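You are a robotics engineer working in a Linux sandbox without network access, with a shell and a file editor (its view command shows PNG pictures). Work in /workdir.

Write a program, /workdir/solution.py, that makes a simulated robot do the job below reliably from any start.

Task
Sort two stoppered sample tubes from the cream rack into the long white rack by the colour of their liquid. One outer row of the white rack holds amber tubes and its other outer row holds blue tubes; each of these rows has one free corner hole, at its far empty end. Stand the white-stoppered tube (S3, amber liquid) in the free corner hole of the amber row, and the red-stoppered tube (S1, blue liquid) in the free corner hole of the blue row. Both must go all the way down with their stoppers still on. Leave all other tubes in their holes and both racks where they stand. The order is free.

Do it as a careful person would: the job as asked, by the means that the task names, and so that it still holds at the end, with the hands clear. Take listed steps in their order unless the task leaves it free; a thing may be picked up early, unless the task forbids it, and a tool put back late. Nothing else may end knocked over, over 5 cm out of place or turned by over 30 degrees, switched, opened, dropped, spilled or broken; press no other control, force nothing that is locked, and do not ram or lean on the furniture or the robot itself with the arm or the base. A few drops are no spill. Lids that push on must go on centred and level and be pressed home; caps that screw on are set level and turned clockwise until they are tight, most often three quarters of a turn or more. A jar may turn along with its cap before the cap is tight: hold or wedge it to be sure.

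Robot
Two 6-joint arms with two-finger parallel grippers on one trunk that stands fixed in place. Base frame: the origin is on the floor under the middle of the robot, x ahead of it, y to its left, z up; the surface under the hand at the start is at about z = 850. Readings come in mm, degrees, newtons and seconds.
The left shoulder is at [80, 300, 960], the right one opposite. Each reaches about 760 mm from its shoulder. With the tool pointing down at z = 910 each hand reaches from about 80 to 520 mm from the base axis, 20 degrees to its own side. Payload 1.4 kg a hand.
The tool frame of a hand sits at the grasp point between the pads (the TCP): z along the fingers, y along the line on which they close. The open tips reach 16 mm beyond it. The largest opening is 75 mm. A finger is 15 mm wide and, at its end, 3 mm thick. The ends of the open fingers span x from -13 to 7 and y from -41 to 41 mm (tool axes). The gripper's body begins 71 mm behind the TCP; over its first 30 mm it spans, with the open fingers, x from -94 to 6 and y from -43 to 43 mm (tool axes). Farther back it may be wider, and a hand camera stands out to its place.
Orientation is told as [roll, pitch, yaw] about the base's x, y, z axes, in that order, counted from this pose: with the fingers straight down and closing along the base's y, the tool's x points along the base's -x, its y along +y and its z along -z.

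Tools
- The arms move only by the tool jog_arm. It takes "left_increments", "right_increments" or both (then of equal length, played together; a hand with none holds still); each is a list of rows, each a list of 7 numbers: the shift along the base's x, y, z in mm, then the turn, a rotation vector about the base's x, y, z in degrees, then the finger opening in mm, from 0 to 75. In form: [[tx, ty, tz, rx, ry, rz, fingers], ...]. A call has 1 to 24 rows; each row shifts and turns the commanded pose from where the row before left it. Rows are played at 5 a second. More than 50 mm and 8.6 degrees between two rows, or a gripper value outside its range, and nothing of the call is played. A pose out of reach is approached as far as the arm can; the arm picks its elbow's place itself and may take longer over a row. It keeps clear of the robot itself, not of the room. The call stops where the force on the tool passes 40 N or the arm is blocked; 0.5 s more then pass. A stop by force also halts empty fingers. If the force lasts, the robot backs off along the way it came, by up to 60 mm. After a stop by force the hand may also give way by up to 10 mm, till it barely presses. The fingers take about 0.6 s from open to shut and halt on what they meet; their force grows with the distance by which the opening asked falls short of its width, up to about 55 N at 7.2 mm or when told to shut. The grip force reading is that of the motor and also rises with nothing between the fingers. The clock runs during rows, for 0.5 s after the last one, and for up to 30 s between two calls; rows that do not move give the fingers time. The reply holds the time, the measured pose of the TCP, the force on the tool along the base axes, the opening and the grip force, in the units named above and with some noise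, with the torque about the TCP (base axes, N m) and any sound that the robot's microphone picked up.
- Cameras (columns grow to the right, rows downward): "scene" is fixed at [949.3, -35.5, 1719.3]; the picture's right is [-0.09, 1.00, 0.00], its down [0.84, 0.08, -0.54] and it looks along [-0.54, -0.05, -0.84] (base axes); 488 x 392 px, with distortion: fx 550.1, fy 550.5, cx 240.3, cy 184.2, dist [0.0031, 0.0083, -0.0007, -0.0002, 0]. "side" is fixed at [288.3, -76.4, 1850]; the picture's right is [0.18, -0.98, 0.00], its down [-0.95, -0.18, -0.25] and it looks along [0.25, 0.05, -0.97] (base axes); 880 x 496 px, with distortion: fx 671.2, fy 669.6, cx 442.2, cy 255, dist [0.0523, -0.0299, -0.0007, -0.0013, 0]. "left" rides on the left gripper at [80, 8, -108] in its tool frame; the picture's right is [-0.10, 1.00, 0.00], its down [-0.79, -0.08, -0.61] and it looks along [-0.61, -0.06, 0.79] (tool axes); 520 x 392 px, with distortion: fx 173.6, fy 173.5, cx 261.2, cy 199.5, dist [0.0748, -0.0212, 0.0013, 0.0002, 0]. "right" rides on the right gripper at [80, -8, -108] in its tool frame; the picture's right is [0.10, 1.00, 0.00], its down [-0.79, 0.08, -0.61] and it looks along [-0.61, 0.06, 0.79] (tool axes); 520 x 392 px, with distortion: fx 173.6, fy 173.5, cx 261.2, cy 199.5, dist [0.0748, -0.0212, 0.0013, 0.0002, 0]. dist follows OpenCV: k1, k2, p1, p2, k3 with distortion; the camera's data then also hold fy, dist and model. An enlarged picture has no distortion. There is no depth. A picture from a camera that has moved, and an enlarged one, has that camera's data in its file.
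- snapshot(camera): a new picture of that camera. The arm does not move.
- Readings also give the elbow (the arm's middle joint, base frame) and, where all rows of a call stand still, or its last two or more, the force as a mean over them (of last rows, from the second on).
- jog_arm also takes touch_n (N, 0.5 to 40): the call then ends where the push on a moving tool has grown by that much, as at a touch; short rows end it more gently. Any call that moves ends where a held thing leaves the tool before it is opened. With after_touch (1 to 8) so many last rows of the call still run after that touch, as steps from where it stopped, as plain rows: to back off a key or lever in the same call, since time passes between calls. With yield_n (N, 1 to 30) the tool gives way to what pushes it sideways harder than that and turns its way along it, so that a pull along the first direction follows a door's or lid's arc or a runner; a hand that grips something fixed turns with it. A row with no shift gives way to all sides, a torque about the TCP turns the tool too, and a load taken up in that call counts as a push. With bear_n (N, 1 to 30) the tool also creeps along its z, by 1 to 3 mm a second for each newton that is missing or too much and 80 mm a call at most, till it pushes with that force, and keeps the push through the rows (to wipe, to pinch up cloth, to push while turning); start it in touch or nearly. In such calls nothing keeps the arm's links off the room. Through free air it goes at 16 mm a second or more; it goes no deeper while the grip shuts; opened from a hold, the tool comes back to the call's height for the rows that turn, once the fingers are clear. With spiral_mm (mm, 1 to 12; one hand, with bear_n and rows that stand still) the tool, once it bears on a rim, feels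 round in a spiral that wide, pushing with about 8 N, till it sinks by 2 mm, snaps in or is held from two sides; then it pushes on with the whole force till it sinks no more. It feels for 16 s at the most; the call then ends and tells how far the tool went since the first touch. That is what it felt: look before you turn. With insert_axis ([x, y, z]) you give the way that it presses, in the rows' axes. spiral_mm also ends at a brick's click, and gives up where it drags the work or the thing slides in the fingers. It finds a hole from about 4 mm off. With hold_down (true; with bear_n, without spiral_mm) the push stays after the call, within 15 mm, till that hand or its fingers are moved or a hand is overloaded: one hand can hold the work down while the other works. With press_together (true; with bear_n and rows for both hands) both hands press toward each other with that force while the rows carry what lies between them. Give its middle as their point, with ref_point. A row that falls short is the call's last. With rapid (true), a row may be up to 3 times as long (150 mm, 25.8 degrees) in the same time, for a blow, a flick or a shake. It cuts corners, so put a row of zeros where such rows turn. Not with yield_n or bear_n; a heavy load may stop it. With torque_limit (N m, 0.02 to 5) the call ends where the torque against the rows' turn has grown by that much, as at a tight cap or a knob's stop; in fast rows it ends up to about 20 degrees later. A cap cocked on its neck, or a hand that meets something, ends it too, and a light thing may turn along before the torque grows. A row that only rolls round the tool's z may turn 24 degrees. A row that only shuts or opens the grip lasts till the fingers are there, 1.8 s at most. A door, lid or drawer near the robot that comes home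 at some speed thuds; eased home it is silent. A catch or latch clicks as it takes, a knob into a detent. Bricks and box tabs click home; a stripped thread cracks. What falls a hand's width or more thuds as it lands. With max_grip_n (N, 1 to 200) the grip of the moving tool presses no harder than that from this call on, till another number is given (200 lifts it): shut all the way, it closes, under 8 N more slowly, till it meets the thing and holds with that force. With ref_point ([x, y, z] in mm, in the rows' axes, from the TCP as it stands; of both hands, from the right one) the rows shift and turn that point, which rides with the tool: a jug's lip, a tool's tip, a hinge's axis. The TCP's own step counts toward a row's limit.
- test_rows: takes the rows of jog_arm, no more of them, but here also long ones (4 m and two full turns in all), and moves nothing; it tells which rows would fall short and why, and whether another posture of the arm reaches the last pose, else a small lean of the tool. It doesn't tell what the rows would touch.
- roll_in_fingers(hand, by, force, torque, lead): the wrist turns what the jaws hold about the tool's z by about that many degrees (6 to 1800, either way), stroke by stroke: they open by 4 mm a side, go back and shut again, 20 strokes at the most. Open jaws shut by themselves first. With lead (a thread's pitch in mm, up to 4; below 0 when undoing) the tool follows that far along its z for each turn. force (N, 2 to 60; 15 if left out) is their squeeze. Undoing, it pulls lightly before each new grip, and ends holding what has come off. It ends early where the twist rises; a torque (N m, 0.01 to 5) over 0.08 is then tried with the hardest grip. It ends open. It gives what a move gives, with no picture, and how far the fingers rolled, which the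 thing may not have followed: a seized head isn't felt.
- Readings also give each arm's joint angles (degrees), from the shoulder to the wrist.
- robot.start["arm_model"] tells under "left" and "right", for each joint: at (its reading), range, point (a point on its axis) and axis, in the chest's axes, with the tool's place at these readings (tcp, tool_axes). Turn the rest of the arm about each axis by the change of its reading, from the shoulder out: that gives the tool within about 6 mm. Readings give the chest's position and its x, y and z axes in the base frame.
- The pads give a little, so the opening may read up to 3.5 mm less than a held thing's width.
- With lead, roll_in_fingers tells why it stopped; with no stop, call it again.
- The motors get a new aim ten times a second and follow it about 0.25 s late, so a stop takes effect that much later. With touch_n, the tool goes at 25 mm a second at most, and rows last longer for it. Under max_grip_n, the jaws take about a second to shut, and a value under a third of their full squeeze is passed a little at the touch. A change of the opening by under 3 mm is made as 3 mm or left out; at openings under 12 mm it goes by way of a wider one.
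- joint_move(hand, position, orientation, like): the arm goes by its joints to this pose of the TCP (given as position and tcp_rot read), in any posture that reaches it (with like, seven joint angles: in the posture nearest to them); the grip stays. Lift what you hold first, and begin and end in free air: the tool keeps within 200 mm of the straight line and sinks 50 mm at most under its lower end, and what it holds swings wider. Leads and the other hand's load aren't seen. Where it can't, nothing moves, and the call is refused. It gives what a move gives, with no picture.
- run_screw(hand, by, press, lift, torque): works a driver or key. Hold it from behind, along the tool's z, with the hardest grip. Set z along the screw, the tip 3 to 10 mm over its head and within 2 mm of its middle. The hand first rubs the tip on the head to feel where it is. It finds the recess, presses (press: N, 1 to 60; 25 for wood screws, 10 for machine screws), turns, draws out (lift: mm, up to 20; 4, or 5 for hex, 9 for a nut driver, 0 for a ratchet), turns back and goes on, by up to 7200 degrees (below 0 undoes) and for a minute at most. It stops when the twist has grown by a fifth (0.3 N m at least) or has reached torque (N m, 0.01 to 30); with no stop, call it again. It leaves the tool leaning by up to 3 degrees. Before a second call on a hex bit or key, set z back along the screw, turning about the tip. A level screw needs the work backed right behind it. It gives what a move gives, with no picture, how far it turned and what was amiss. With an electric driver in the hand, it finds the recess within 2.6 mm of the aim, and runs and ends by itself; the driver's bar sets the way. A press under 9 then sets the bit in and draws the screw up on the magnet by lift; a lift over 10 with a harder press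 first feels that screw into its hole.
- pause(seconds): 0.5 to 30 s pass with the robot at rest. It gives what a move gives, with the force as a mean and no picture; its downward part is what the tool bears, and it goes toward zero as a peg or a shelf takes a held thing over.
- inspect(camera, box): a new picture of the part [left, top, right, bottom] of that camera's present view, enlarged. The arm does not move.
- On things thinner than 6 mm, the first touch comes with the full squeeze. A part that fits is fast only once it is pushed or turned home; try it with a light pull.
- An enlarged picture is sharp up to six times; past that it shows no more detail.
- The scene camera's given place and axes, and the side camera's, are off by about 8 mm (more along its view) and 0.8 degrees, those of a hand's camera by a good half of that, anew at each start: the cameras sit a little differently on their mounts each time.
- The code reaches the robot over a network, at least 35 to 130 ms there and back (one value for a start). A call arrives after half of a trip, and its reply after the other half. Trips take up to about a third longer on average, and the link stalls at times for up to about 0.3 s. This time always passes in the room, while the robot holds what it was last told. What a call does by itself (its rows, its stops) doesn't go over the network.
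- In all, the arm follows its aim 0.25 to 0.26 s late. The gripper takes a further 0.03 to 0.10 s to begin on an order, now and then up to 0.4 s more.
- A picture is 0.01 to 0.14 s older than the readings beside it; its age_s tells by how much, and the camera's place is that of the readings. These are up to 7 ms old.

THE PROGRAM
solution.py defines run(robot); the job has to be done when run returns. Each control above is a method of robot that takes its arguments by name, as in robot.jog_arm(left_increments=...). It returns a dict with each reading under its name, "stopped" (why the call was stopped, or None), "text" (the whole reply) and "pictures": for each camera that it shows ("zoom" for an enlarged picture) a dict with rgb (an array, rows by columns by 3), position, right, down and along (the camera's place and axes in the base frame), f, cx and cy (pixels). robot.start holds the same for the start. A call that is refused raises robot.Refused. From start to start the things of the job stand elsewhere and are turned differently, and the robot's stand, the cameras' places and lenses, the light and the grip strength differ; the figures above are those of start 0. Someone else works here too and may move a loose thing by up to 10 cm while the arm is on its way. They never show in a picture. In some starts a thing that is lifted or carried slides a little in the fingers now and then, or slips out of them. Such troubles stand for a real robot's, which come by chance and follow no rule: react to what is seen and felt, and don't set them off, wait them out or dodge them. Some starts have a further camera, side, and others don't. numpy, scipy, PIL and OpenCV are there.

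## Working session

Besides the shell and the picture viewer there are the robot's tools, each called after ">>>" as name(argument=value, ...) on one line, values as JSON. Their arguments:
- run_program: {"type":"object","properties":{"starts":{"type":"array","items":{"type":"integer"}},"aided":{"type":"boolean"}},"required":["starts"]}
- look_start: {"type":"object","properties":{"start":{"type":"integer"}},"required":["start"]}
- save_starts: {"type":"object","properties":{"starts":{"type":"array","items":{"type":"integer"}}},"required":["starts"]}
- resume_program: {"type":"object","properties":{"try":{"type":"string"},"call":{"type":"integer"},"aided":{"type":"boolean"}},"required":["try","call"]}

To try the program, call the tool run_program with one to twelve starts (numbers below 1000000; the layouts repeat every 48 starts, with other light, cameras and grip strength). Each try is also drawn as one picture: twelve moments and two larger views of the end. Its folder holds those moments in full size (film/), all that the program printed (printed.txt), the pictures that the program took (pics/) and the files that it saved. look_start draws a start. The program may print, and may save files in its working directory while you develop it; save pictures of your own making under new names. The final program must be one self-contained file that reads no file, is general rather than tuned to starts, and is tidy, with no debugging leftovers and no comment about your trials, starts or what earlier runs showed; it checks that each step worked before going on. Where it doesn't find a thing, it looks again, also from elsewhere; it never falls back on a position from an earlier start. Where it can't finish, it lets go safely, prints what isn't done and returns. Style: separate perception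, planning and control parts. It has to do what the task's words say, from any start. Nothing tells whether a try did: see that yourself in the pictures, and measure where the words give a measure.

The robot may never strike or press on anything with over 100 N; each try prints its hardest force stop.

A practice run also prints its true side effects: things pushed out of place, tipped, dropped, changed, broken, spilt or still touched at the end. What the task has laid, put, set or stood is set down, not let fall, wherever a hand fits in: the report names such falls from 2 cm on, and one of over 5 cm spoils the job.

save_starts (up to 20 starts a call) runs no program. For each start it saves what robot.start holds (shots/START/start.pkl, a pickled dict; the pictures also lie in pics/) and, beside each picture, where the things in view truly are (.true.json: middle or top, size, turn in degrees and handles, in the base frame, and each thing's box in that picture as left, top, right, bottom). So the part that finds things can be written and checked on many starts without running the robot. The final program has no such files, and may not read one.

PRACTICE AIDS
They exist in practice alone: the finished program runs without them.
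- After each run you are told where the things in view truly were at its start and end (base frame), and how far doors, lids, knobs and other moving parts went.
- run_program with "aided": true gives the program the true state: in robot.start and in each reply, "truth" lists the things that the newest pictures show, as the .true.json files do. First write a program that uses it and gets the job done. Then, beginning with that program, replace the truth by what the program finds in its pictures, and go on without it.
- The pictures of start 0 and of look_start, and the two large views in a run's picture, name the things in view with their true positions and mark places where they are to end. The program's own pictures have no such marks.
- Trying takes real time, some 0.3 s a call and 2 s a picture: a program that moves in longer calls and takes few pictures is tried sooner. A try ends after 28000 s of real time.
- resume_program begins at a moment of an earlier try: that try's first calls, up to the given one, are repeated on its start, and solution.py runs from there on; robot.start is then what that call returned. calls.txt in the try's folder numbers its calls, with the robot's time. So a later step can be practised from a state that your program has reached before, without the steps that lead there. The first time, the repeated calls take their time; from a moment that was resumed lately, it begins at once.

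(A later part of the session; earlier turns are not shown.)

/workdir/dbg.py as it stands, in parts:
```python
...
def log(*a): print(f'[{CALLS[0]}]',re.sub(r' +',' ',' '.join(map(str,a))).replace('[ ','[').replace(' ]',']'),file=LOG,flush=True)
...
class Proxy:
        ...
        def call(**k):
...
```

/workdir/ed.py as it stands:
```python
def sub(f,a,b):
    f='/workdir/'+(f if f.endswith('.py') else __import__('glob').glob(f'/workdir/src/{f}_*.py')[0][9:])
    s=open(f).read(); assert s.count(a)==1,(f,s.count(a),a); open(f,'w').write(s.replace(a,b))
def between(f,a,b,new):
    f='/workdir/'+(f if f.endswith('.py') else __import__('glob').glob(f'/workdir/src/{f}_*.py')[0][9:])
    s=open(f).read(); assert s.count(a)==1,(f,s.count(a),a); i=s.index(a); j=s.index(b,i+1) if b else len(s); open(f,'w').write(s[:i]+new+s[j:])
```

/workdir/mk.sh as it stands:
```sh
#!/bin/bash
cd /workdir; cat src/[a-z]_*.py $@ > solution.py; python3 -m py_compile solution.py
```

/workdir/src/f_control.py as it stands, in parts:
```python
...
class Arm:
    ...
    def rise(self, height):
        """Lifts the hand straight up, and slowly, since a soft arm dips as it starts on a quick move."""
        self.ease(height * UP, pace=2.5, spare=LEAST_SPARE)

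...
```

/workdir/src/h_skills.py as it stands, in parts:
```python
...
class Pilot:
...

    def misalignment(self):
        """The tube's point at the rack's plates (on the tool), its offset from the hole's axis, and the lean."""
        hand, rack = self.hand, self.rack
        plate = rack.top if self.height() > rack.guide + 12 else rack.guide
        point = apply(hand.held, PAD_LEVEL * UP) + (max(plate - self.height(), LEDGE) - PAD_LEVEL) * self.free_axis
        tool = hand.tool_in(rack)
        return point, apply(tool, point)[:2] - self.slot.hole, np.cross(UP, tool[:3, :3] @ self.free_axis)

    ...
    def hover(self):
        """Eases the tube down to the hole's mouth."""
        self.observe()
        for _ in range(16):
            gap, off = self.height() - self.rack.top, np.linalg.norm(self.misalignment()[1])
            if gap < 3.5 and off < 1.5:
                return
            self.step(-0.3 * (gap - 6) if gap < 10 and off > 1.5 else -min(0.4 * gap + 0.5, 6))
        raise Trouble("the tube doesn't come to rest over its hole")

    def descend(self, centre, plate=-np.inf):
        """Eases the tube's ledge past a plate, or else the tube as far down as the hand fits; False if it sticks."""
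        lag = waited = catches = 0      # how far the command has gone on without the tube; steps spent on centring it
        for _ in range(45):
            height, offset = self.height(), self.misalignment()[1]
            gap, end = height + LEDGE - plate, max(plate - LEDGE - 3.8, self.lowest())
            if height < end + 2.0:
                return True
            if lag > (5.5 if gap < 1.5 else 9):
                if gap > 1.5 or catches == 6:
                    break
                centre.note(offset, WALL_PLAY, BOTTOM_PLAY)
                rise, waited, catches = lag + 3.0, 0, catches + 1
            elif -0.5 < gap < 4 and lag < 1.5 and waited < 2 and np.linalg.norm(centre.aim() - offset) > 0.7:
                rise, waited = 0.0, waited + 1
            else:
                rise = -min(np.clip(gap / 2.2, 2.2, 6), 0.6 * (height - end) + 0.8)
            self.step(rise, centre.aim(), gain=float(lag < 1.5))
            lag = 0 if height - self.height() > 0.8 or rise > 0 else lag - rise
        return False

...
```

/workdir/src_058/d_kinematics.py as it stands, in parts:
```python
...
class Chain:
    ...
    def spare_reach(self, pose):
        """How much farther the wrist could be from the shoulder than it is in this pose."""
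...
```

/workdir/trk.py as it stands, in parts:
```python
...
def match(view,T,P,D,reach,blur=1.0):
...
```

>>> resume_program(try="061_start5", call=869)

```text
start 5: the program ran to its end; ended at 985 s after 1 calls; force stops 0; side effects: none; picture: runs/063_start5/film.png
truly, at the start (base frame, mm): sample tube middle [611.0, 104.0, 905.0], turned -90.0 degrees; white rack back row hole 15 top [821.0, -256.0, 887.0], turned -90.0 degrees; sample tube middle [611.0, 156.0, 905.0], turned -90.0 degrees; white rack front row hole 1 top [755.0, -44.0, 887.0], turned -90.0 degrees; vortex mixer speed dial middle [578.0, 498.0, 883.0], turned to 0.0 degrees (shut 0.0, open 140.0); tube stopper middle [611.0, 156.0, 957.0], turned -90.0 degrees; glass test tube middle [636.0, 129.0, 905.0], turned -90.0 degrees; tube stopper middle [611.0, 104.0, 957.0], turned -90.0 degrees; vortex mixer mode dial middle [578.0, 553.0, 883.0], turned to 50.0 degrees (shut 0.0, open 100.0); cream tube rack middle [624.0, 90.0, 881.0], turned -90.0 degrees; glass test tube middle [636.0, 78.0, 905.0], turned -90.0 degrees; blank tube middle [611.0, 26.0, 905.0], turned -90.0 degrees; vortex mixer middle [665.0, 525.0, 893.0], turned -90.0 degrees; vortex mixer cup middle [677.0, 525.0, 951.0], slid to -0.0 (shut 0.0, open 3.0); glass test tube middle [757.0, -256.0, 937.0], turned -90.0 degrees; glass test tube middle [757.0, -241.0, 937.0], turned -90.0 degrees
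truly, at the end (base frame, mm): sample tube middle [822.0, -257.0, 937.0], turned -123.0 degrees; white rack back row hole 15 top [821.0, -256.0, 887.0], turned -90.0 degrees; sample tube middle [756.0, -43.0, 937.0], turned -89.0 degrees; white rack front row hole 1 top [755.0, -44.0, 887.0], turned -90.0 degrees; tube stopper middle [822.0, -257.0, 989.0], turned -123.0 degrees; glass test tube middle [757.0, -256.0, 937.0], turned -90.0 degrees; glass test tube middle [757.0, -241.0, 937.0], turned -90.0 degrees; glass test tube middle [757.0, -226.0, 937.0], turned -90.0 degrees; glass test tube middle [757.0, -211.0, 937.0], turned -90.0 degrees; glass test tube middle [757.0, -195.0, 937.0], turned -90.0 degrees; glass test tube middle [756.0, -180.0, 937.0], turned -90.0 degrees; glass test tube middle [756.0, -165.0, 937.0], turned -90.0 degrees; glass test tube middle [821.0, -149.0, 937.0], turned -90.0 degrees; glass test tube middle [821.0, -134.0, 937.0], turned -90.0 degrees; glass test tube middle [821.0, -119.0, 937.0], turned -90.0 degrees; white test tube rack middle [788.0, -141.0, 908.0], turned -90.0 degrees
truly, parts that move: vortex mixer speed dial turns from 0 (shut) to 140 (open) degrees: 0 at the start, 0 to 0 on the way, 0 at the end; vortex mixer mode dial turns from 0 (shut) to 100 (open) degrees: 50 at the start, 50 to 50 on the way, 50 at the end; vortex mixer cup slides from 0 (shut) to 3 (open) mm: -0 at the start, -0 to -0 on the way, -0 at the end
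joints [  3.   71.1  37.4 -21.6  90.1   2. ] spare 7.4 z 994.5
aims [[0.0, 0.0, 0.0], [-0.8, -0.3, 0.2], [-0.9, -0.6, 0.7], [-1.0, -1.0, 1.2], [-1.1, -1.4, 1.7]]
real 4.1
[ 820.4 -258.8 1033. ]
```

```bash
cd /workdir && python3 - <<'E'
import glob,re,numpy as np
R=[]
for f in sorted(glob.glob('runs/05[3-8]_*/log.txt')+glob.glob('runs/06[01]_*/log.txt')):
    for l in open(f):
        m=re.match(r'\[(\d+)\] M (\S+) \S dz (\S+) z (\S+) .* sp (\S+) sq \S+ low (\S+)',l)
        if m: R.append((f[5:17],*map(float,m.groups())))
A=np.array([r[1:] for r in R]); call,rise,dz,z,sp,low=A.T
for lo,hi in((-9,6),(6,10),(10,16),(16,30),(30,999)):
    for a,b in((-7,-4.5),(-4.5,-1)):
        k=(sp>=lo)&(sp<hi)&(rise>a)&(rise<=b)
        if k.any(): e=(dz-rise)[k]; print(lo,hi,'step',a,b,'n',k.sum(),'mean %.1f sd %.1f'%(e.mean(),e.std()),np.sort(e)[:4].round(1))
under=(z+103-37)-low
for i in np.argsort(under)[:12]: print(R[i][0],call[i],'under',round(under[i],1),'low',low[i],'sp',sp[i],rise[i],dz[i])
E
```

```text
-9 6 step -7 -4.5 n 1 mean -4.9 sd 0.0 [-4.9]
-9 6 step -4.5 -1 n 10 mean 0.8 sd 1.8 [-2.3 -1.4 -0.9  0.7]
6 10 step -7 -4.5 n 5 mean -2.4 sd 3.2 [-7.5 -3.8 -2.2 -0.1]
6 10 step -4.5 -1 n 3 mean 1.2 sd 1.1 [-0.2  1.4  2.4]
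10 16 step -7 -4.5 n 8 mean -1.3 sd 4.4 [-11.5  -3.1  -1.7  -1.4]
10 16 step -4.5 -1 n 14 mean 0.1 sd 2.0 [-3.6 -3.1 -1.7 -1.1]
16 30 step -7 -4.5 n 33 mean -0.0 sd 2.2 [-5.4 -5.4 -3.1 -2.9]
16 30 step -4.5 -1 n 38 mean 0.4 sd 1.5 [-2.9 -2.6 -2.3 -2.3]
30 999 step -7 -4.5 n 218 mean 0.1 sd 1.3 [-5.1 -3.9 -3.4 -3.3]
30 999 step -4.5 -1 n 374 mean 0.1 sd 1.2 [-3.8 -2.9 -2.9 -2.8]
060_start3/l 153.0 under -8.1 low 35.0 sp 64.0 0.0 -1.0
061_start2/l 313.0 under -1.6 low 11.0 sp 178.0 -2.6 -4.8
058_start39/ 175.0 under -1.0 low 9.0 sp 55.0 -2.3 -3.4
058_start5/l 569.0 under -0.6 low 39.0 sp 14.0 -5.3 -6.7
058_start6/l 201.0 under -0.3 low 13.0 sp 179.0 -2.5 -2.7
058_start33/ 315.0 under -0.3 low 19.0 sp 188.0 -2.0 -1.9
060_start23/ 341.0 under 0.2 low 17.0 sp 112.0 -4.3 -5.0
058_start7/l 190.0 under 0.3 low 12.0 sp 203.0 -2.1 -1.4
060_start16/ 444.0 under 0.4 low 15.0 sp 37.0 -3.4 -3.1
061_start5/l 865.0 under 0.4 low 37.0 sp 8.0 -2.9 -3.1
060_start3/l 303.0 under 0.6 low 19.0 sp 61.0 -2.9 -2.7
061_start16/ 752.0 under 0.7 low 16.0 sp 109.0 -2.2 -1.7
```

```bash
cd /workdir && grep -v "^\[[0-9]*\]  *t[ur][bi]" runs/060_start3/log.txt | awk -F'[][]' '$2>=88 && $2<=175' | cut -c1-175 | sed 's/ aim \[0\.\? 0\.\?\]//' | tail -28; grep -n "plan" runs/060_start3/log.txt | head -5
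```

```text
[117] M -2.2 g dz -1.2 z -3.4 off [0. 0.1] g [0. 0.2] tip [-0.1 0.] in [-8.7 0.9 83.8] sp 50 sq 7.5 low 13 [83. 92.] [79 73]
[121] M -2.2 g dz -3.5 z -6.7 off [0.1 0.2] g [0.1 0.3] tip [-0. 0.1] in [-8.7 0.9 83.8] sp 51 sq 7.5 low 13 [83. 92.] [77 73]
[125] M -2.2 g dz -3.4 z -10.0 off [-0.1 0.3] g [-0. 0.4] tip [-0.2 0.2] in [-8.8 0.9 83.8] sp 52 sq 8.0 low 13 [86. 95.] [76 74]
[125] << descend True
[129] M -6.0 g dz -2.8 z -12.7 off [0.7 0.7] g [0.6 0.9] tip [0.5 0.6] in [-8.8 0.9 83.7] sp 54 sq 7.9 low 13 [87. 93.] [75 74]
[133] M -6.0 g dz -8.9 z -21.5 off [-0.7 -0.3] g [-0.7 -0.1] tip [-0.9 -0.4] in [-8.9 1. 83.7] sp 58 sq 7.7 low 35 [74. 92.] [78 75]
[137] M -6.0 g dz -1.5 z -22.7 off [0.1 0.2] g [-0.1 0.5] tip [-0.1 0.1] in [-8.9 1. 83.7] sp 59 sq 7.8 low 13 [75. 84.] [78 75]
[141] M -6.0 g dz -4.6 z -27.3 off [0.5 0.2] g [0.2 0.5] tip [0.3 0.1] in [-8.8 1. 83.7] sp 60 sq 7.4 low 13 [76. 88.] [79 75]
[145] M -5.5 g dz -7.0 z -34.4 off [-0.6 -0.4] g [-0.4 -0.2] tip [-0.8 -0.4] in [-8.9 1. 83.7] sp 62 sq 7.4 low 13 [68. 88.] [82 75]
[149] M -2.3 g dz -2.7 z -37.2 off [-0.3 0.7] g [0.2 0.7] tip [-0.4 0.6] in [-9. 1. 83.7] sp 62 sq 7.8 low 13 [74. 81.] [83 76]
[153] M 0.0 g dz -1.0 z -39.1 off [0.2 -0.3] g [0. -0.3] tip [0.3 -0.3] in [-9. 1.1 83.7] sp 64 sq 8.3 low 35 [74. 89.] [80 77]
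[153] << descend True
[153] << descend True
[155] standing (array([0.1, -0. , 0.8]), array([-0.3, 0.2]))
[155] << let_go None
[156] << place None
[159] l white [0.63, 0.85] grip pt [-139.2 5.9 180.3] pitch 43.2 lead [2.2 0.3 -7.5] w 25.9 spare 27 place [698. -59.4 857.] tilt [-2.4 3.3 0.]
[160] standing (array([0.1, 0. , 0.9]), array([-0.8, 0.2]))
[160] plan left inf (64, 0) False
[160] plan right 11 (70, -8) False
[165] r cream [0.77, 0.84] grip pt [-115. 194.7 118.6] pitch 42.3 lead [-0.3 0.8 -8.4] w 74.9 spare 40 place [533.4 206.8 874.2] tilt [-4.1 5.4 0.]
[165] plan right 11 (70, -8) False
[165] >> pick
[167] r cream [0.9] grip pt [5.9 -5.2 139.3] pitch 66.2 lead [-0.8 1.8 -5.4] w 43.9 spare 25 
[169] r cream [0.87] grip pt [1.9 -0.1 118.3] pitch 69.1 lead [-3. -0.3 6.7] w 43.9 spare 49 
[171] r cream [0.82] grip pt [0.8 1.1 105.8] pitch 70.0 lead [-0.3 -2.5 7.2] w 29.0 spare 58 
[173] r cream [0.79] grip pt [-0.1 1. 94.7] pitch 70.6 lead [0.3 -1.8 -10.2] w 29.0 spare 65 
[175] r cream [0.75] grip pt [-0.5 -0.5 76.9] pitch 70.0 lead [1.1 -2.6 -9.7] w 29.0 spare 67 
19:[29] plan left 9 (70, 0) False
20:[29] plan right 79 (72, -16) False
22:[33] plan left 9 (70, 0) False
107:[160] plan left inf (64, 0) False
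108:[160] plan right 11 (70, -8) False
```

```bash
cd /workdir && python3 - <<'E'
from ed import *
sub('h','''    def misalignment(self):''','''    def stride(self):
        """The longest step down; a stretched arm overshoots a long one."""
        return 6.0 if self.hand.chain.spare_reach(self.hand.pose) > 25 else 3.5

    def misalignment(self):''')
sub('h','-min(0.4 * gap + 0.5, 6))','-min(0.4 * gap + 0.5, self.stride()))')
sub('h','np.clip(gap / 2.2, 2.2, 6)','np.clip(gap / 2.2, 2.2, self.stride())')
sub('h','''        for _ in range(16):
            gap, off''','''        for _ in range(20):
            gap, off''')
print([b+48*k for b,k in ((5,3),(5,71),(5,900),(27,5),(27,333),(27,4100),(37,8),(37,640),(37,9000),(31,12),(35,77),(39,500))])
E
./mk.sh dbg.py; cp -r src src_064
```

```text
[149, 3413, 43205, 267, 16011, 196827, 421, 30757, 432037, 607, 3731, 24039]
```

>>> run_program(starts=[149,3413,43205,267,16011,196827,421,30757,432037,607,3731,24039])

```text
start 149: the program ran to its end; ended at 647 s after 607 calls; force stops 0; side effects: none; picture: runs/064_start149/film.png
truly, at the start (base frame, mm): sample tube middle [611.0, 104.0, 905.0], turned -90.0 degrees; white rack back row hole 15 top [821.0, -256.0, 887.0], turned -90.0 degrees; sample tube middle [611.0, 156.0, 905.0], turned -90.0 degrees; white rack front row hole 1 top [755.0, -44.0, 887.0], turned -90.0 degrees; tube stopper middle [611.0, 156.0, 957.0], turned -90.0 degrees; vortex mixer speed dial middle [578.0, 498.0, 883.0], turned to 0.0 degrees (shut 0.0, open 140.0); glass test tube middle [636.0, 129.0, 905.0], turned -90.0 degrees; tube stopper middle [611.0, 104.0, 957.0], turned -90.0 degrees; cream tube rack middle [624.0, 90.0, 881.0], turned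 -90.0 degrees; vortex mixer mode dial middle [578.0, 553.0, 883.0], turned to 50.0 degrees (shut 0.0, open 100.0); glass test tube middle [636.0, 78.0, 905.0], turned -90.0 degrees; blank tube middle [611.0, 26.0, 905.0], turned -90.0 degrees; vortex mixer middle [665.0, 525.0, 893.0], turned -90.0 degrees; vortex mixer cup middle [677.0, 525.0, 951.0], slid to -0.0 (shut 0.0, open 3.0); glass test tube middle [757.0, -256.0, 937.0], turned -90.0 degrees; glass test tube middle [757.0, -241.0, 937.0], turned -90.0 degrees
truly, at the end (base frame, mm): sample tube middle [821.0, -256.0, 937.0], turned -131.0 degrees; white rack back row hole 15 top [821.0, -256.0, 887.0], turned -90.0 degrees; sample tube middle [755.0, -43.0, 937.0], turned -93.0 degrees; white rack front row hole 1 top [755.0, -44.0, 887.0], turned -90.0 degrees; vortex mixer mode dial middle [578.0, 553.0, 883.0], turned to 50.0 degrees (shut 0.0, open 100.0); vortex mixer speed dial middle [578.0, 498.0, 883.0], turned to 0.0 degrees (shut 0.0, open 140.0); colorimeter filter dial middle [614.0, 684.0, 921.0], turned to 0.0 degrees (shut 0.0, open 110.0); vortex mixer cup middle [677.0, 525.0, 951.0], slid to -0.0 (shut 0.0, open 3.0); glass test tube middle [757.0, -256.0, 937.0], turned -90.0 degrees; glass test tube middle [757.0, -241.0, 937.0], turned -90.0 degrees; vortex mixer middle [665.0, 525.0, 893.0], turned -90.0 degrees; glass test tube middle [757.0, -226.0, 937.0], turned -90.0 degrees; glass test tube middle [757.0, -211.0, 937.0], turned -90.0 degrees; glass test tube middle [756.0, -195.0, 937.0], turned -90.0 degrees; tube stopper middle [821.0, -255.0, 989.0], turned -131.0 degrees; glass test tube middle [756.0, -180.0, 937.0], turned -90.0 degrees
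truly, parts that move: vortex mixer speed dial turns from 0 (shut) to 140 (open) degrees: 0 at the start, 0 to 0 on the way, 0 at the end; vortex mixer mode dial turns from 0 (shut) to 100 (open) degrees: 50 at the start, 50 to 50 on the way, 50 at the end; vortex mixer cup slides from 0 (shut) to 3 (open) mm: -0 at the start, -0 to -0 on the way, -0 at the end; colorimeter filter dial turns from 0 (shut) to 110 (open) degrees: 0 at the start, 0 to 0 on the way, 0 at the end; controller power switch turns from -9 (shut) to 9 (open) degrees: -9 at the start, -9 to -9 on the way, -9 at the end; controller test button slides from 0 (shut) to 2 (open) mm: -0 at the start, -0 to -0 on the way, -0 at the end; controller reset button slides from 0 (shut) to 2 (open) mm: -0 at the start, -0 to -0 on the way, -0 at the end; colorimeter lid turns from 0 (shut) to 100 (open) degrees: -0 at the start, -0 to -0 on the way, -0 at the end
S1 (blue, red stopper) is in its hole
S3 (amber, white stopper) is in its hole

start 3413: the program ran to its end; ended at 595 s after 573 calls; force stops 0; side effects: none; picture: runs/064_start3413/film.png
truly, at the start (base frame, mm): sample tube middle [611.0, 104.0, 905.0], turned -90.0 degrees; white rack back row hole 15 top [821.0, -256.0, 887.0], turned -90.0 degrees; sample tube middle [611.0, 156.0, 905.0], turned -90.0 degrees; white rack front row hole 1 top [755.0, -44.0, 887.0], turned -90.0 degrees; tube stopper middle [611.0, 156.0, 957.0], turned -90.0 degrees; vortex mixer speed dial middle [578.0, 498.0, 883.0], turned to 0.0 degrees (shut 0.0, open 140.0); glass test tube middle [636.0, 129.0, 905.0], turned -90.0 degrees; tube stopper middle [611.0, 104.0, 957.0], turned -90.0 degrees; cream tube rack middle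 [624.0, 90.0, 881.0], turned -90.0 degrees; vortex mixer mode dial middle [578.0, 553.0, 883.0], turned to 50.0 degrees (shut 0.0, open 100.0); glass test tube middle [636.0, 78.0, 905.0], turned -90.0 degrees; blank tube middle [611.0, 26.0, 905.0], turned -90.0 degrees; vortex mixer middle [665.0, 525.0, 893.0], turned -90.0 degrees; vortex mixer cup middle [677.0, 525.0, 951.0], slid to -0.0 (shut 0.0, open 3.0); glass test tube middle [757.0, -256.0, 937.0], turned -90.0 degrees; glass test tube middle [757.0, -241.0, 937.0], turned -90.0 degrees
truly, at the end (base frame, mm): sample tube middle [821.0, -257.0, 937.0], turned -106.0 degrees; white rack back row hole 15 top [821.0, -256.0, 887.0], turned -90.0 degrees; sample tube middle [755.0, -43.0, 937.0], turned -96.0 degrees; white rack front row hole 1 top [755.0, -44.0, 887.0], turned -90.0 degrees; vortex mixer mode dial middle [578.0, 553.0, 883.0], turned to 50.0 degrees (shut 0.0, open 100.0); vortex mixer speed dial middle [578.0, 498.0, 883.0], turned to 0.0 degrees (shut 0.0, open 140.0); colorimeter filter dial middle [614.0, 684.0, 921.0], turned to 0.0 degrees (shut 0.0, open 110.0); colorimeter power switch middle [579.0, 680.0, 881.0], turned to -9.0 degrees (shut -9.0, open 9.0); vortex mixer cup middle [677.0, 525.0, 951.0], slid to -0.0 (shut 0.0, open 3.0); glass test tube middle [757.0, -256.0, 937.0], turned -90.0 degrees; vortex mixer middle [665.0, 525.0, 893.0], turned -90.0 degrees; glass test tube middle [757.0, -241.0, 937.0], turned -90.0 degrees; glass test tube middle [757.0, -226.0, 937.0], turned -90.0 degrees; glass test tube middle [757.0, -211.0, 937.0], turned -90.0 degrees; glass test tube middle [757.0, -195.0, 937.0], turned -90.0 degrees; tube stopper middle [821.0, -258.0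, 989.0], turned -106.0 degrees
truly, parts that move: vortex mixer speed dial turns from 0 (shut) to 140 (open) degrees: 0 at the start, 0 to 0 on the way, 0 at the end; vortex mixer mode dial turns from 0 (shut) to 100 (open) degrees: 50 at the start, 50 to 50 on the way, 50 at the end; vortex mixer cup slides from 0 (shut) to 3 (open) mm: -0 at the start, -0 to -0 on the way, -0 at the end; colorimeter power switch turns from -9 (shut) to 9 (open) degrees: -9 at the start, -9 to -9 on the way, -9 at the end; colorimeter filter dial turns from 0 (shut) to 110 (open) degrees: 0 at the start, 0 to 0 on the way, 0 at the end; controller power switch turns from -9 (shut) to 9 (open) degrees: -9 at the start, -9 to -9 on the way, -9 at the end; controller test button slides from 0 (shut) to 2 (open) mm: -0 at the start, -0 to -0 on the way, -0 at the end; controller reset button slides from 0 (shut) to 2 (open) mm: -0 at the start, -0 to -0 on the way, -0 at the end
S1 (blue, red stopper) is in its hole
S3 (amber, white stopper) is in its hole

start 43205: the program ran to its end; ended at 1102 s after 1008 calls; force stops 0; side effects: none; picture: runs/064_start43205/film.png
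truly, at the start (base frame, mm): sample tube middle [611.0, 104.0, 905.0], turned -90.0 degrees; white rack back row hole 15 top [821.0, -256.0, 887.0], turned -90.0 degrees; sample tube middle [611.0, 156.0, 905.0], turned -90.0 degrees; white rack front row hole 1 top [755.0, -44.0, 887.0], turned -90.0 degrees; vortex mixer speed dial middle [578.0, 498.0, 883.0], turned to 0.0 degrees (shut 0.0, open 140.0); tube stopper middle [611.0, 156.0, 957.0], turned -90.0 degrees; glass test tube middle [636.0, 129.0, 905.0], turned -90.0 degrees; tube stopper middle [611.0, 104.0, 957.0], turned -90.0 degrees; vortex mixer mode dial middle [578.0, 553.0, 883.0], turned to 50.0 degrees (shut 0.0, open 100.0); cream tube rack middle [624.0, 90.0, 881.0], turned -90.0 degrees; glass test tube middle [636.0, 78.0, 905.0], turned -90.0 degrees; blank tube middle [611.0, 26.0, 905.0], turned -90.0 degrees; vortex mixer middle [665.0, 525.0, 893.0], turned -90.0 degrees; vortex mixer cup middle [677.0, 525.0, 951.0], slid to -0.0 (shut 0.0, open 3.0); glass test tube middle [757.0, -256.0, 937.0], turned -90.0 degrees; glass test tube middle [757.0, -241.0, 937.0], turned -90.0 degrees
truly, at the end (base frame, mm): sample tube middle [820.0, -257.0, 937.0], turned -108.0 degrees; white rack back row hole 15 top [821.0, -256.0, 887.0], turned -90.0 degrees; sample tube middle [756.0, -43.0, 937.0], turned -91.0 degrees; white rack front row hole 1 top [755.0, -44.0, 887.0], turned -90.0 degrees; vortex mixer mode dial middle [578.0, 553.0, 883.0], turned to 50.0 degrees (shut 0.0, open 100.0); vortex mixer speed dial middle [578.0, 498.0, 883.0], turned to 0.0 degrees (shut 0.0, open 140.0); colorimeter filter dial middle [614.0, 684.0, 921.0], turned to 0.0 degrees (shut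 0.0, open 110.0); vortex mixer cup middle [677.0, 525.0, 951.0], slid to -0.0 (shut 0.0, open 3.0); glass test tube middle [757.0, -256.0, 937.0], turned -90.0 degrees; glass test tube middle [757.0, -241.0, 937.0], turned -90.0 degrees; vortex mixer middle [665.0, 525.0, 893.0], turned -90.0 degrees; glass test tube middle [757.0, -226.0, 937.0], turned -90.0 degrees; glass test tube middle [757.0, -211.0, 937.0], turned -90.0 degrees; glass test tube middle [756.0, -195.0, 937.0], turned -90.0 degrees; tube stopper middle [819.0, -258.0, 989.0], turned -108.0 degrees; glass test tube middle [756.0, -180.0, 937.0], turned -90.0 degrees
truly, parts that move: vortex mixer speed dial turns from 0 (shut) to 140 (open) degrees: 0 at the start, 0 to 0 on the way, 0 at the end; vortex mixer mode dial turns from 0 (shut) to 100 (open) degrees: 50 at the start, 50 to 50 on the way, 50 at the end; vortex mixer cup slides from 0 (shut) to 3 (open) mm: -0 at the start, -0 to -0 on the way, -0 at the end; colorimeter filter dial turns from 0 (shut) to 110 (open) degrees: 0 at the start, 0 to 0 on the way, 0 at the end; block heater temperature dial turns from 0 (shut) to 110 (open) degrees: 0 at the start, 0 to 0 on the way, 0 at the end; colorimeter lid turns from 0 (shut) to 100 (open) degrees: -0 at the start, -0 to -0 on the way, -0 at the end; colorimeter power switch turns from -9 (shut) to 9 (open) degrees: -9 at the start, -9 to -9 on the way, -9 at the end
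the right hand doesn't reach the hole
S1 (blue, red stopper) is in its hole
S3 (amber, white stopper) is in its hole

start 267: the program ran to its end; ended at 568 s after 554 calls; force stops 0; side effects: none; picture: runs/064_start267/film.png
truly, at the start (base frame, mm): sample tube middle [612.0, 204.0, 905.0], turned -90.0 degrees; white rack back row hole 15 top [822.0, -156.0, 887.0], turned -90.0 degrees; sample tube middle [612.0, 256.0, 905.0], turned -90.0 degrees; white rack front row hole 1 top [756.0, 56.0, 887.0], turned -90.0 degrees; tube stopper middle [612.0, 256.0, 957.0], turned -90.0 degrees; tube stopper middle [612.0, 204.0, 957.0], turned -90.0 degrees; glass test tube middle [637.0, 229.0, 905.0], turned -90.0 degrees; cream tube rack middle [625.0, 190.0, 881.0], turned -90.0 degrees; glass test tube middle [637.0, 178.0, 905.0], turned -90.0 degrees; blank tube middle [612.0, 126.0, 905.0], turned -90.0 degrees; vortex mixer speed dial middle [578.0, 598.0, 883.0], turned to 0.0 degrees (shut 0.0, open 140.0); controller power switch middle [637.0, -594.0, 913.0], turned to -9.0 degrees (shut -9.0, open 9.0); glass test tube middle [758.0, -156.0, 937.0], turned -90.0 degrees; lab beaker middle [780.0, 390.0, 897.0], turned -70.0 degrees; vortex mixer mode dial middle [578.0, 653.0, 883.0], turned to 50.0 degrees (shut 0.0, open 100.0); glass test tube middle [758.0, -141.0, 937.0], turned -90.0 degrees
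truly, at the end (base frame, mm): sample tube middle [821.0, -156.0, 937.0], turned -133.0 degrees; white rack back row hole 15 top [822.0, -156.0, 887.0], turned -90.0 degrees; sample tube middle [757.0, 56.0, 937.0], turned -77.0 degrees; white rack front row hole 1 top [756.0, 56.0, 887.0], turned -90.0 degrees; vortex mixer speed dial middle [578.0, 598.0, 883.0], turned to 0.0 degrees (shut 0.0, open 140.0); vortex mixer mode dial middle [578.0, 653.0, 883.0], turned to 50.0 degrees (shut 0.0, open 100.0); controller power switch middle [637.0, -594.0, 913.0], turned to -9.0 degrees (shut -9.0, open 9.0); vortex mixer cup middle [677.0, 625.0, 951.0], slid to -0.0 (shut 0.0, open 3.0); vortex mixer middle [665.0, 625.0, 893.0], turned -90.0 degrees; colorimeter filter dial middle [614.0, 784.0, 921.0], turned to 0.0 degrees (shut 0.0, open 110.0); controller test button middle [635.0, -659.0, 909.0], slid to -0.0 (shut 0.0, open 2.0); glass test tube middle [758.0, -156.0, 937.0], turned -90.0 degrees; glass test tube middle [758.0, -141.0, 937.0], turned -90.0 degrees; colorimeter read button middle [610.0, 839.0, 912.0], slid to -0.0 (shut 0.0, open 2.0); glass test tube middle [758.0, -126.0, 937.0], turned -90.0 degrees; controller reset button middle [633.0, -704.0, 909.0], slid to -0.0 (shut 0.0, open 2.0)
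truly, parts that move: vortex mixer speed dial turns from 0 (shut) to 140 (open) degrees: 0 at the start, 0 to 0 on the way, 0 at the end; controller power switch turns from -9 (shut) to 9 (open) degrees: -9 at the start, -9 to -9 on the way, -9 at the end; vortex mixer mode dial turns from 0 (shut) to 100 (open) degrees: 50 at the start, 50 to 50 on the way, 50 at the end; vortex mixer cup slides from 0 (shut) to 3 (open) mm: -0 at the start, -0 to -0 on the way, -0 at the end; colorimeter filter dial turns from 0 (shut) to 110 (open) degrees: 0 at the start, 0 to 0 on the way, 0 at the end; controller mode selector turns from 0 (shut) to 60 (open) degrees: 0 at the start, 0 to 0 on the way, 0 at the end; colorimeter read button slides from 0 (shut) to 2 (open) mm: -0 at the start, -0 to -0 on the way, -0 at the end; colorimeter zero button slides from 0 (shut) to 2 (open) mm: -0 at the start, -0 to -0 on the way, -0 at the end
S1 (blue, red stopper) is in its hole
S3 (amber, white stopper) is in its hole

start 16011: the program ran to its end; ended at 299 s after 272 calls; force stops 0; side effects: spilled 26 ml or g; something was spilt; picture: runs/064_start16011/film.png
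truly, at the start (base frame, mm): sample tube middle [612.0, 204.0, 905.0], turned -90.0 degrees; white rack back row hole 15 top [822.0, -156.0, 887.0], turned -90.0 degrees; sample tube middle [612.0, 256.0, 905.0], turned -90.0 degrees; white rack front row hole 1 top [756.0, 56.0, 887.0], turned -90.0 degrees; tube stopper middle [612.0, 256.0, 957.0], turned -90.0 degrees; tube stopper middle [612.0, 204.0, 957.0], turned -90.0 degrees; glass test tube middle [637.0, 229.0, 905.0], turned -90.0 degrees; cream tube rack middle [625.0, 190.0, 881.0], turned -90.0 degrees; glass test tube middle [637.0, 178.0, 905.0], turned -90.0 degrees; blank tube middle [612.0, 126.0, 905.0], turned -90.0 degrees; vortex mixer speed dial middle [578.0, 598.0, 883.0], turned to 0.0 degrees (shut 0.0, open 140.0); controller power switch middle [637.0, -594.0, 913.0], turned to -9.0 degrees (shut -9.0, open 9.0); glass test tube middle [758.0, -156.0, 937.0], turned -90.0 degrees; lab beaker middle [780.0, 390.0, 897.0], turned -70.0 degrees; vortex mixer mode dial middle [578.0, 653.0, 883.0], turned to 50.0 degrees (shut 0.0, open 100.0); glass test tube middle [758.0, -141.0, 937.0], turned -90.0 degrees
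truly, at the end (base frame, mm): sample tube middle [612.0, 204.0, 905.0], turned -90.0 degrees; white rack back row hole 15 top [822.0, -156.0, 887.0], turned -90.0 degrees; sample tube middle [756.0, 56.0, 937.0], turned -74.0 degrees; white rack front row hole 1 top [756.0, 56.0, 887.0], turned -90.0 degrees; tube stopper middle [612.0, 205.0, 957.0], turned -90.0 degrees; blank tube middle [612.0, 125.0, 905.0], turned -90.0 degrees; glass test tube middle [637.0, 178.0, 905.0], turned -90.0 degrees; cream tube rack middle [625.0, 191.0, 881.0], turned -90.0 degrees; glass test tube middle [638.0, 229.0, 905.0], turned -90.0 degrees; tube stopper middle [755.0, 55.0, 989.0], turned -74.0 degrees; glass test tube middle [758.0, -157.0, 937.0], turned -132.0 degrees; glass test tube middle [757.0, -140.0, 937.0], turned -36.0 degrees; glass test tube middle [758.0, -124.0, 938.0], turned -108.0 degrees; glass test tube middle [756.0, -61.0, 937.0], turned -108.0 degrees; glass test tube middle [756.0, -111.0, 937.0], turned -107.0 degrees; glass test tube middle [821.0, 57.0, 937.0], turned -108.0 degrees
truly, parts that move: vortex mixer speed dial turns from 0 (shut) to 140 (open) degrees: 0 at the start, 0 to 0 on the way, 0 at the end; controller power switch turns from -9 (shut) to 9 (open) degrees: -9 at the start, -9 to -9 on the way, -9 at the end; vortex mixer mode dial turns from 0 (shut) to 100 (open) degrees: 50 at the start, 50 to 50 on the way, 50 at the end; vortex mixer cup slides from 0 (shut) to 3 (open) mm: -0 at the start, -0 to -0 on the way, -0 at the end; colorimeter power switch turns from -9 (shut) to 9 (open) degrees: -9 at the start, -9 to -9 on the way, -9 at the end; colorimeter filter dial turns from 0 (shut) to 110 (open) degrees: 0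 at the start, 0 to 0 on the way, 0 at the end; controller mode selector turns from 0 (shut) to 60 (open) degrees: 0 at the start, 0 to 0 on the way, 0 at the end; colorimeter read button slides from 0 (shut) to 2 (open) mm: -0 at the start, -0 to -0 on the way, -0 at the end
: raise SystemError('blow-up?')
                                    ^^^^^^^^^^^^^^^^^^^^^^^^^^^^^
SystemError: blow-up?

start 196827: the program ran to its end; ended at 485 s after 486 calls; force stops 0; side effects: none; picture: runs/064_start196827/film.png
truly, at the start (base frame, mm): sample tube middle [612.0, 204.0, 905.0], turned -90.0 degrees; white rack back row hole 15 top [822.0, -156.0, 887.0], turned -90.0 degrees; sample tube middle [612.0, 256.0, 905.0], turned -90.0 degrees; white rack front row hole 1 top [756.0, 56.0, 887.0], turned -90.0 degrees; tube stopper middle [612.0, 256.0, 957.0], turned -90.0 degrees; tube stopper middle [612.0, 204.0, 957.0], turned -90.0 degrees; glass test tube middle [637.0, 229.0, 905.0], turned -90.0 degrees; cream tube rack middle [625.0, 190.0, 881.0], turned -90.0 degrees; glass test tube middle [637.0, 178.0, 905.0], turned -90.0 degrees; blank tube middle [612.0, 126.0, 905.0], turned -90.0 degrees; vortex mixer speed dial middle [578.0, 598.0, 883.0], turned to 0.0 degrees (shut 0.0, open 140.0); controller power switch middle [637.0, -594.0, 913.0], turned to -9.0 degrees (shut -9.0, open 9.0); glass test tube middle [758.0, -156.0, 937.0], turned -90.0 degrees; lab beaker middle [780.0, 390.0, 897.0], turned -70.0 degrees; vortex mixer mode dial middle [578.0, 653.0, 883.0], turned to 50.0 degrees (shut 0.0, open 100.0); glass test tube middle [758.0, -141.0, 937.0], turned -90.0 degrees
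truly, at the end (base frame, mm): sample tube middle [821.0, -156.0, 937.0], turned -131.0 degrees; white rack back row hole 15 top [822.0, -156.0, 887.0], turned -90.0 degrees; sample tube middle [757.0, 57.0, 937.0], turned -75.0 degrees; white rack front row hole 1 top [756.0, 56.0, 887.0], turned -90.0 degrees; vortex mixer speed dial middle [578.0, 598.0, 883.0], turned to 0.0 degrees (shut 0.0, open 140.0); vortex mixer mode dial middle [578.0, 653.0, 883.0], turned to 50.0 degrees (shut 0.0, open 100.0); controller power switch middle [637.0, -594.0, 913.0], turned to -9.0 degrees (shut -9.0, open 9.0); vortex mixer cup middle [677.0, 625.0, 951.0], slid to -0.0 (shut 0.0, open 3.0); vortex mixer middle [665.0, 625.0, 893.0], turned -90.0 degrees; colorimeter filter dial middle [614.0, 784.0, 921.0], turned to 0.0 degrees (shut 0.0, open 110.0); colorimeter power switch middle [579.0, 780.0, 881.0], turned to -9.0 degrees (shut -9.0, open 9.0); controller test button middle [635.0, -659.0, 909.0], slid to -0.0 (shut 0.0, open 2.0); glass test tube middle [758.0, -156.0, 937.0], turned -90.0 degrees; glass test tube middle [758.0, -141.0, 937.0], turned -90.0 degrees; colorimeter read button middle [610.0, 839.0, 912.0], slid to -0.0 (shut 0.0, open 2.0); glass test tube middle [758.0, -126.0, 937.0], turned -90.0 degrees
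truly, parts that move: vortex mixer speed dial turns from 0 (shut) to 140 (open) degrees: 0 at the start, 0 to 0 on the way, 0 at the end; controller power switch turns from -9 (shut) to 9 (open) degrees: -9 at the start, -9 to -9 on the way, -9 at the end; vortex mixer mode dial turns from 0 (shut) to 100 (open) degrees: 50 at the start, 50 to 50 on the way, 50 at the end; vortex mixer cup slides from 0 (shut) to 3 (open) mm: -0 at the start, -0 to -0 on the way, -0 at the end; colorimeter power switch turns from -9 (shut) to 9 (open) degrees: -9 at the start, -9 to -9 on the way, -9 at the end; colorimeter filter dial turns from 0 (shut) to 110 (open) degrees: 0 at the start, 0 to 0 on the way, 0 at the end; controller test button slides from 0 (shut) to 2 (open) mm: -0 at the start, -0 to -0 on the way, -0 at the end; controller reset button slides from 0 (shut) to 2 (open) mm: -0 at the start, -0 to -0 on the way, -0 at the end
S1 (blue, red stopper) is in its hole
S3 (amber, white stopper) is in its hole

start 421: the program ran to its end; ended at 530 s after 514 calls; force stops 0; side effects: none; picture: runs/064_start421/film.png
truly, at the start (base frame, mm): sample tube middle [608.0, 204.0, 905.0], turned -90.0 degrees; white rack back row hole 15 top [818.0, -156.0, 887.0], turned -90.0 degrees; sample tube middle [608.0, 256.0, 905.0], turned -90.0 degrees; white rack front row hole 1 top [752.0, 56.0, 887.0], turned -90.0 degrees; tube stopper middle [608.0, 256.0, 957.0], turned -90.0 degrees; tube stopper middle [608.0, 204.0, 957.0], turned -90.0 degrees; glass test tube middle [633.0, 229.0, 905.0], turned -90.0 degrees; cream tube rack middle [621.0, 190.0, 881.0], turned -90.0 degrees; glass test tube middle [633.0, 178.0, 905.0],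 turned -90.0 degrees; blank tube middle [608.0, 126.0, 905.0], turned -90.0 degrees; vortex mixer speed dial middle [578.0, 598.0, 883.0], turned to 0.0 degrees (shut 0.0, open 140.0); controller power switch middle [637.0, -594.0, 913.0], turned to -9.0 degrees (shut -9.0, open 9.0); glass test tube middle [754.0, -156.0, 937.0], turned -90.0 degrees; glass test tube middle [754.0, -141.0, 937.0], turned -90.0 degrees; lab beaker middle [780.0, 390.0, 897.0], turned -70.0 degrees; vortex mixer mode dial middle [578.0, 653.0, 883.0], turned to 50.0 degrees (shut 0.0, open 100.0)
truly, at the end (base frame, mm): sample tube middle [818.0, -156.0, 937.0], turned -128.0 degrees; white rack back row hole 15 top [818.0, -156.0, 887.0], turned -90.0 degrees; sample tube middle [752.0, 57.0, 937.0], turned -76.0 degrees; white rack front row hole 1 top [752.0, 56.0, 887.0], turned -90.0 degrees; vortex mixer speed dial middle [578.0, 598.0, 883.0], turned to 0.0 degrees (shut 0.0, open 140.0); vortex mixer mode dial middle [578.0, 653.0, 883.0], turned to 50.0 degrees (shut 0.0, open 100.0); controller power switch middle [637.0, -594.0, 913.0], turned to -9.0 degrees (shut -9.0, open 9.0); vortex mixer cup middle [677.0, 625.0, 951.0], slid to -0.0 (shut 0.0, open 3.0); vortex mixer middle [665.0, 625.0, 893.0], turned -90.0 degrees; colorimeter filter dial middle [614.0, 784.0, 921.0], turned to 0.0 degrees (shut 0.0, open 110.0); colorimeter power switch middle [579.0, 780.0, 881.0], turned to -9.0 degrees (shut -9.0, open 9.0); controller test button middle [635.0, -659.0, 909.0], slid to -0.0 (shut 0.0, open 2.0); glass test tube middle [754.0, -156.0, 937.0], turned -90.0 degrees; glass test tube middle [754.0, -141.0, 937.0], turned -90.0 degrees; glass test tube middle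 [754.0, -126.0, 937.0], turned -90.0 degrees; controller reset button middle [633.0, -704.0, 909.0], slid to -0.0 (shut 0.0, open 2.0)
truly, parts that move: vortex mixer speed dial turns from 0 (shut) to 140 (open) degrees: 0 at the start, 0 to 0 on the way, 0 at the end; controller power switch turns from -9 (shut) to 9 (open) degrees: -9 at the start, -9 to -9 on the way, -9 at the end; vortex mixer mode dial turns from 0 (shut) to 100 (open) degrees: 50 at the start, 50 to 50 on the way, 50 at the end; vortex mixer cup slides from 0 (shut) to 3 (open) mm: -0 at the start, -0 to -0 on the way, -0 at the end; colorimeter power switch turns from -9 (shut) to 9 (open) degrees: -9 at the start, -9 to -9 on the way, -9 at the end; colorimeter filter dial turns from 0 (shut) to 110 (open) degrees: 0 at the start, 0 to 0 on the way, 0 at the end; controller test button slides from 0 (shut) to 2 (open) mm: -0 at the start, -0 to -0 on the way, -0 at the end; controller reset button slides from 0 (shut) to 2 (open) mm: -0 at the start, -0 to -0 on the way, -0 at the end
S1 (blue, red stopper) is in its hole
S3 (amber, white stopper) is in its hole

start 30757: the program ran to its end; ended at 524 s after 509 calls; force stops 0; side effects: none; picture: runs/064_start30757/film.png
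truly, at the start (base frame, mm): sample tube middle [608.0, 204.0, 905.0], turned -90.0 degrees; white rack back row hole 15 top [818.0, -156.0, 887.0], turned -90.0 degrees; sample tube middle [608.0, 256.0, 905.0], turned -90.0 degrees; white rack front row hole 1 top [752.0, 56.0, 887.0], turned -90.0 degrees; tube stopper middle [608.0, 256.0, 957.0], turned -90.0 degrees; tube stopper middle [608.0, 204.0, 957.0], turned -90.0 degrees; glass test tube middle [633.0, 229.0, 905.0], turned -90.0 degrees; cream tube rack middle [621.0, 190.0, 881.0], turned -90.0 degrees; glass test tube middle [633.0, 178.0, 905.0], turned -90.0 degrees; blank tube middle [608.0, 126.0, 905.0], turned -90.0 degrees; vortex mixer speed dial middle [578.0, 598.0, 883.0], turned to 0.0 degrees (shut 0.0, open 140.0); controller power switch middle [637.0, -594.0, 913.0], turned to -9.0 degrees (shut -9.0, open 9.0); glass test tube middle [754.0, -156.0, 937.0], turned -90.0 degrees; vortex mixer mode dial middle [578.0, 653.0, 883.0], turned to 50.0 degrees (shut 0.0, open 100.0); lab beaker middle [780.0, 390.0, 897.0], turned -70.0 degrees; glass test tube middle [754.0, -141.0, 937.0], turned -90.0 degrees
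truly, at the end (base frame, mm): sample tube middle [817.0, -156.0, 937.0], turned -135.0 degrees; white rack back row hole 15 top [818.0, -156.0, 887.0], turned -90.0 degrees; sample tube middle [753.0, 57.0, 937.0], turned -76.0 degrees; white rack front row hole 1 top [752.0, 56.0, 887.0], turned -90.0 degrees; vortex mixer speed dial middle [578.0, 598.0, 883.0], turned to 0.0 degrees (shut 0.0, open 140.0); vortex mixer mode dial middle [578.0, 653.0, 883.0], turned to 50.0 degrees (shut 0.0, open 100.0); controller power switch middle [637.0, -594.0, 913.0], turned to -9.0 degrees (shut -9.0, open 9.0); vortex mixer cup middle [677.0, 625.0, 951.0], slid to -0.0 (shut 0.0, open 3.0); vortex mixer middle [665.0, 625.0, 893.0], turned -90.0 degrees; colorimeter filter dial middle [614.0, 784.0, 921.0], turned to 0.0 degrees (shut 0.0, open 110.0); colorimeter power switch middle [579.0, 780.0, 881.0], turned to -9.0 degrees (shut -9.0, open 9.0); controller test button middle [635.0, -659.0, 909.0], slid to -0.0 (shut 0.0, open 2.0); glass test tube middle [754.0, -156.0, 937.0], turned -90.0 degrees; glass test tube middle [754.0, -141.0, 937.0], turned -90.0 degrees; colorimeter read button middle [610.0, 839.0, 912.0], slid to -0.0 (shut 0.0, open 2.0); glass test tube middle [754.0, -126.0, 937.0], turned -90.0 degrees
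truly, parts that move: vortex mixer speed dial turns from 0 (shut) to 140 (open) degrees: 0 at the start, 0 to 0 on the way, 0 at the end; controller power switch turns from -9 (shut) to 9 (open) degrees: -9 at the start, -9 to -9 on the way, -9 at the end; vortex mixer mode dial turns from 0 (shut) to 100 (open) degrees: 50 at the start, 50 to 50 on the way, 50 at the end; vortex mixer cup slides from 0 (shut) to 3 (open) mm: -0 at the start, -0 to -0 on the way, -0 at the end; colorimeter power switch turns from -9 (shut) to 9 (open) degrees: -9 at the start, -9 to -9 on the way, -9 at the end; colorimeter filter dial turns from 0 (shut) to 110 (open) degrees: 0 at the start, 0 to 0 on the way, 0 at the end; controller test button slides from 0 (shut) to 2 (open) mm: -0 at the start, -0 to -0 on the way, -0 at the end; controller reset button slides from 0 (shut) to 2 (open) mm: -0 at the start, -0 to -0 on the way, -0 at the end
S1 (blue, red stopper) is in its hole
S3 (amber, white stopper) is in its hole

start 432037: the program ran to its end; ended at 602 s after 552 calls; force stops 0; side effects: none; picture: runs/064_start432037/film.png
truly, at the start (base frame, mm): sample tube middle [608.0, 204.0, 905.0], turned -90.0 degrees; white rack back row hole 15 top [818.0, -156.0, 887.0], turned -90.0 degrees; sample tube middle [608.0, 256.0, 905.0], turned -90.0 degrees; white rack front row hole 1 top [752.0, 56.0, 887.0], turned -90.0 degrees; tube stopper middle [608.0, 256.0, 957.0], turned -90.0 degrees; tube stopper middle [608.0, 204.0, 957.0], turned -90.0 degrees; glass test tube middle [633.0, 229.0, 905.0], turned -90.0 degrees; cream tube rack middle [621.0, 190.0, 881.0], turned -90.0 degrees; glass test tube middle [633.0, 178.0, 905.0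], turned -90.0 degrees; blank tube middle [608.0, 126.0, 905.0], turned -90.0 degrees; vortex mixer speed dial middle [578.0, 598.0, 883.0], turned to 0.0 degrees (shut 0.0, open 140.0); controller power switch middle [637.0, -594.0, 913.0], turned to -9.0 degrees (shut -9.0, open 9.0); glass test tube middle [754.0, -156.0, 937.0], turned -90.0 degrees; glass test tube middle [754.0, -141.0, 937.0], turned -90.0 degrees; lab beaker middle [780.0, 390.0, 897.0], turned -70.0 degrees; vortex mixer mode dial middle [578.0, 653.0, 883.0], turned to 50.0 degrees (shut 0.0, open 100.0)
truly, at the end (base frame, mm): sample tube middle [818.0, -156.0, 937.0], turned -129.0 degrees; white rack back row hole 15 top [818.0, -156.0, 887.0], turned -90.0 degrees; sample tube middle [752.0, 57.0, 937.0], turned -76.0 degrees; white rack front row hole 1 top [752.0, 56.0, 887.0], turned -90.0 degrees; vortex mixer speed dial middle [578.0, 598.0, 883.0], turned to 0.0 degrees (shut 0.0, open 140.0); vortex mixer mode dial middle [578.0, 653.0, 883.0], turned to 50.0 degrees (shut 0.0, open 100.0); controller power switch middle [637.0, -594.0, 913.0], turned to -9.0 degrees (shut -9.0, open 9.0); vortex mixer cup middle [677.0, 625.0, 951.0], slid to -0.0 (shut 0.0, open 3.0); vortex mixer middle [665.0, 625.0, 893.0], turned -90.0 degrees; colorimeter filter dial middle [614.0, 784.0, 921.0], turned to 0.0 degrees (shut 0.0, open 110.0); controller test button middle [635.0, -659.0, 909.0], slid to -0.0 (shut 0.0, open 2.0); glass test tube middle [754.0, -156.0, 937.0], turned -90.0 degrees; glass test tube middle [754.0, -141.0, 937.0], turned -90.0 degrees; glass test tube middle [754.0, -126.0, 937.0], turned -90.0 degrees; glass test tube middle [754.0, -111.0, 937.0], turned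 -90.0 degrees; controller reset button middle [633.0, -704.0, 909.0], slid to -0.0 (shut 0.0, open 2.0)
truly, parts that move: vortex mixer speed dial turns from 0 (shut) to 140 (open) degrees: 0 at the start, 0 to 0 on the way, 0 at the end; controller power switch turns from -9 (shut) to 9 (open) degrees: -9 at the start, -9 to -9 on the way, -9 at the end; vortex mixer mode dial turns from 0 (shut) to 100 (open) degrees: 50 at the start, 50 to 50 on the way, 50 at the end; vortex mixer cup slides from 0 (shut) to 3 (open) mm: -0 at the start, -0 to -0 on the way, -0 at the end; controller test button slides from 0 (shut) to 2 (open) mm: -0 at the start, -0 to -0 on the way, -0 at the end; colorimeter filter dial turns from 0 (shut) to 110 (open) degrees: 0 at the start, 0 to 0 on the way, 0 at the end; colorimeter power switch turns from -9 (shut) to 9 (open) degrees: -9 at the start, -9 to -9 on the way, -9 at the end; controller reset button slides from 0 (shut) to 2 (open) mm: -0 at the start, -0 to -0 on the way, -0 at the end
S1 (blue, red stopper) is in its hole
S3 (amber, white stopper) is in its hole

start 607: the program ran to its end; ended at 351 s after 335 calls; force stops 0; side effects: none; picture: runs/064_start607/film.png
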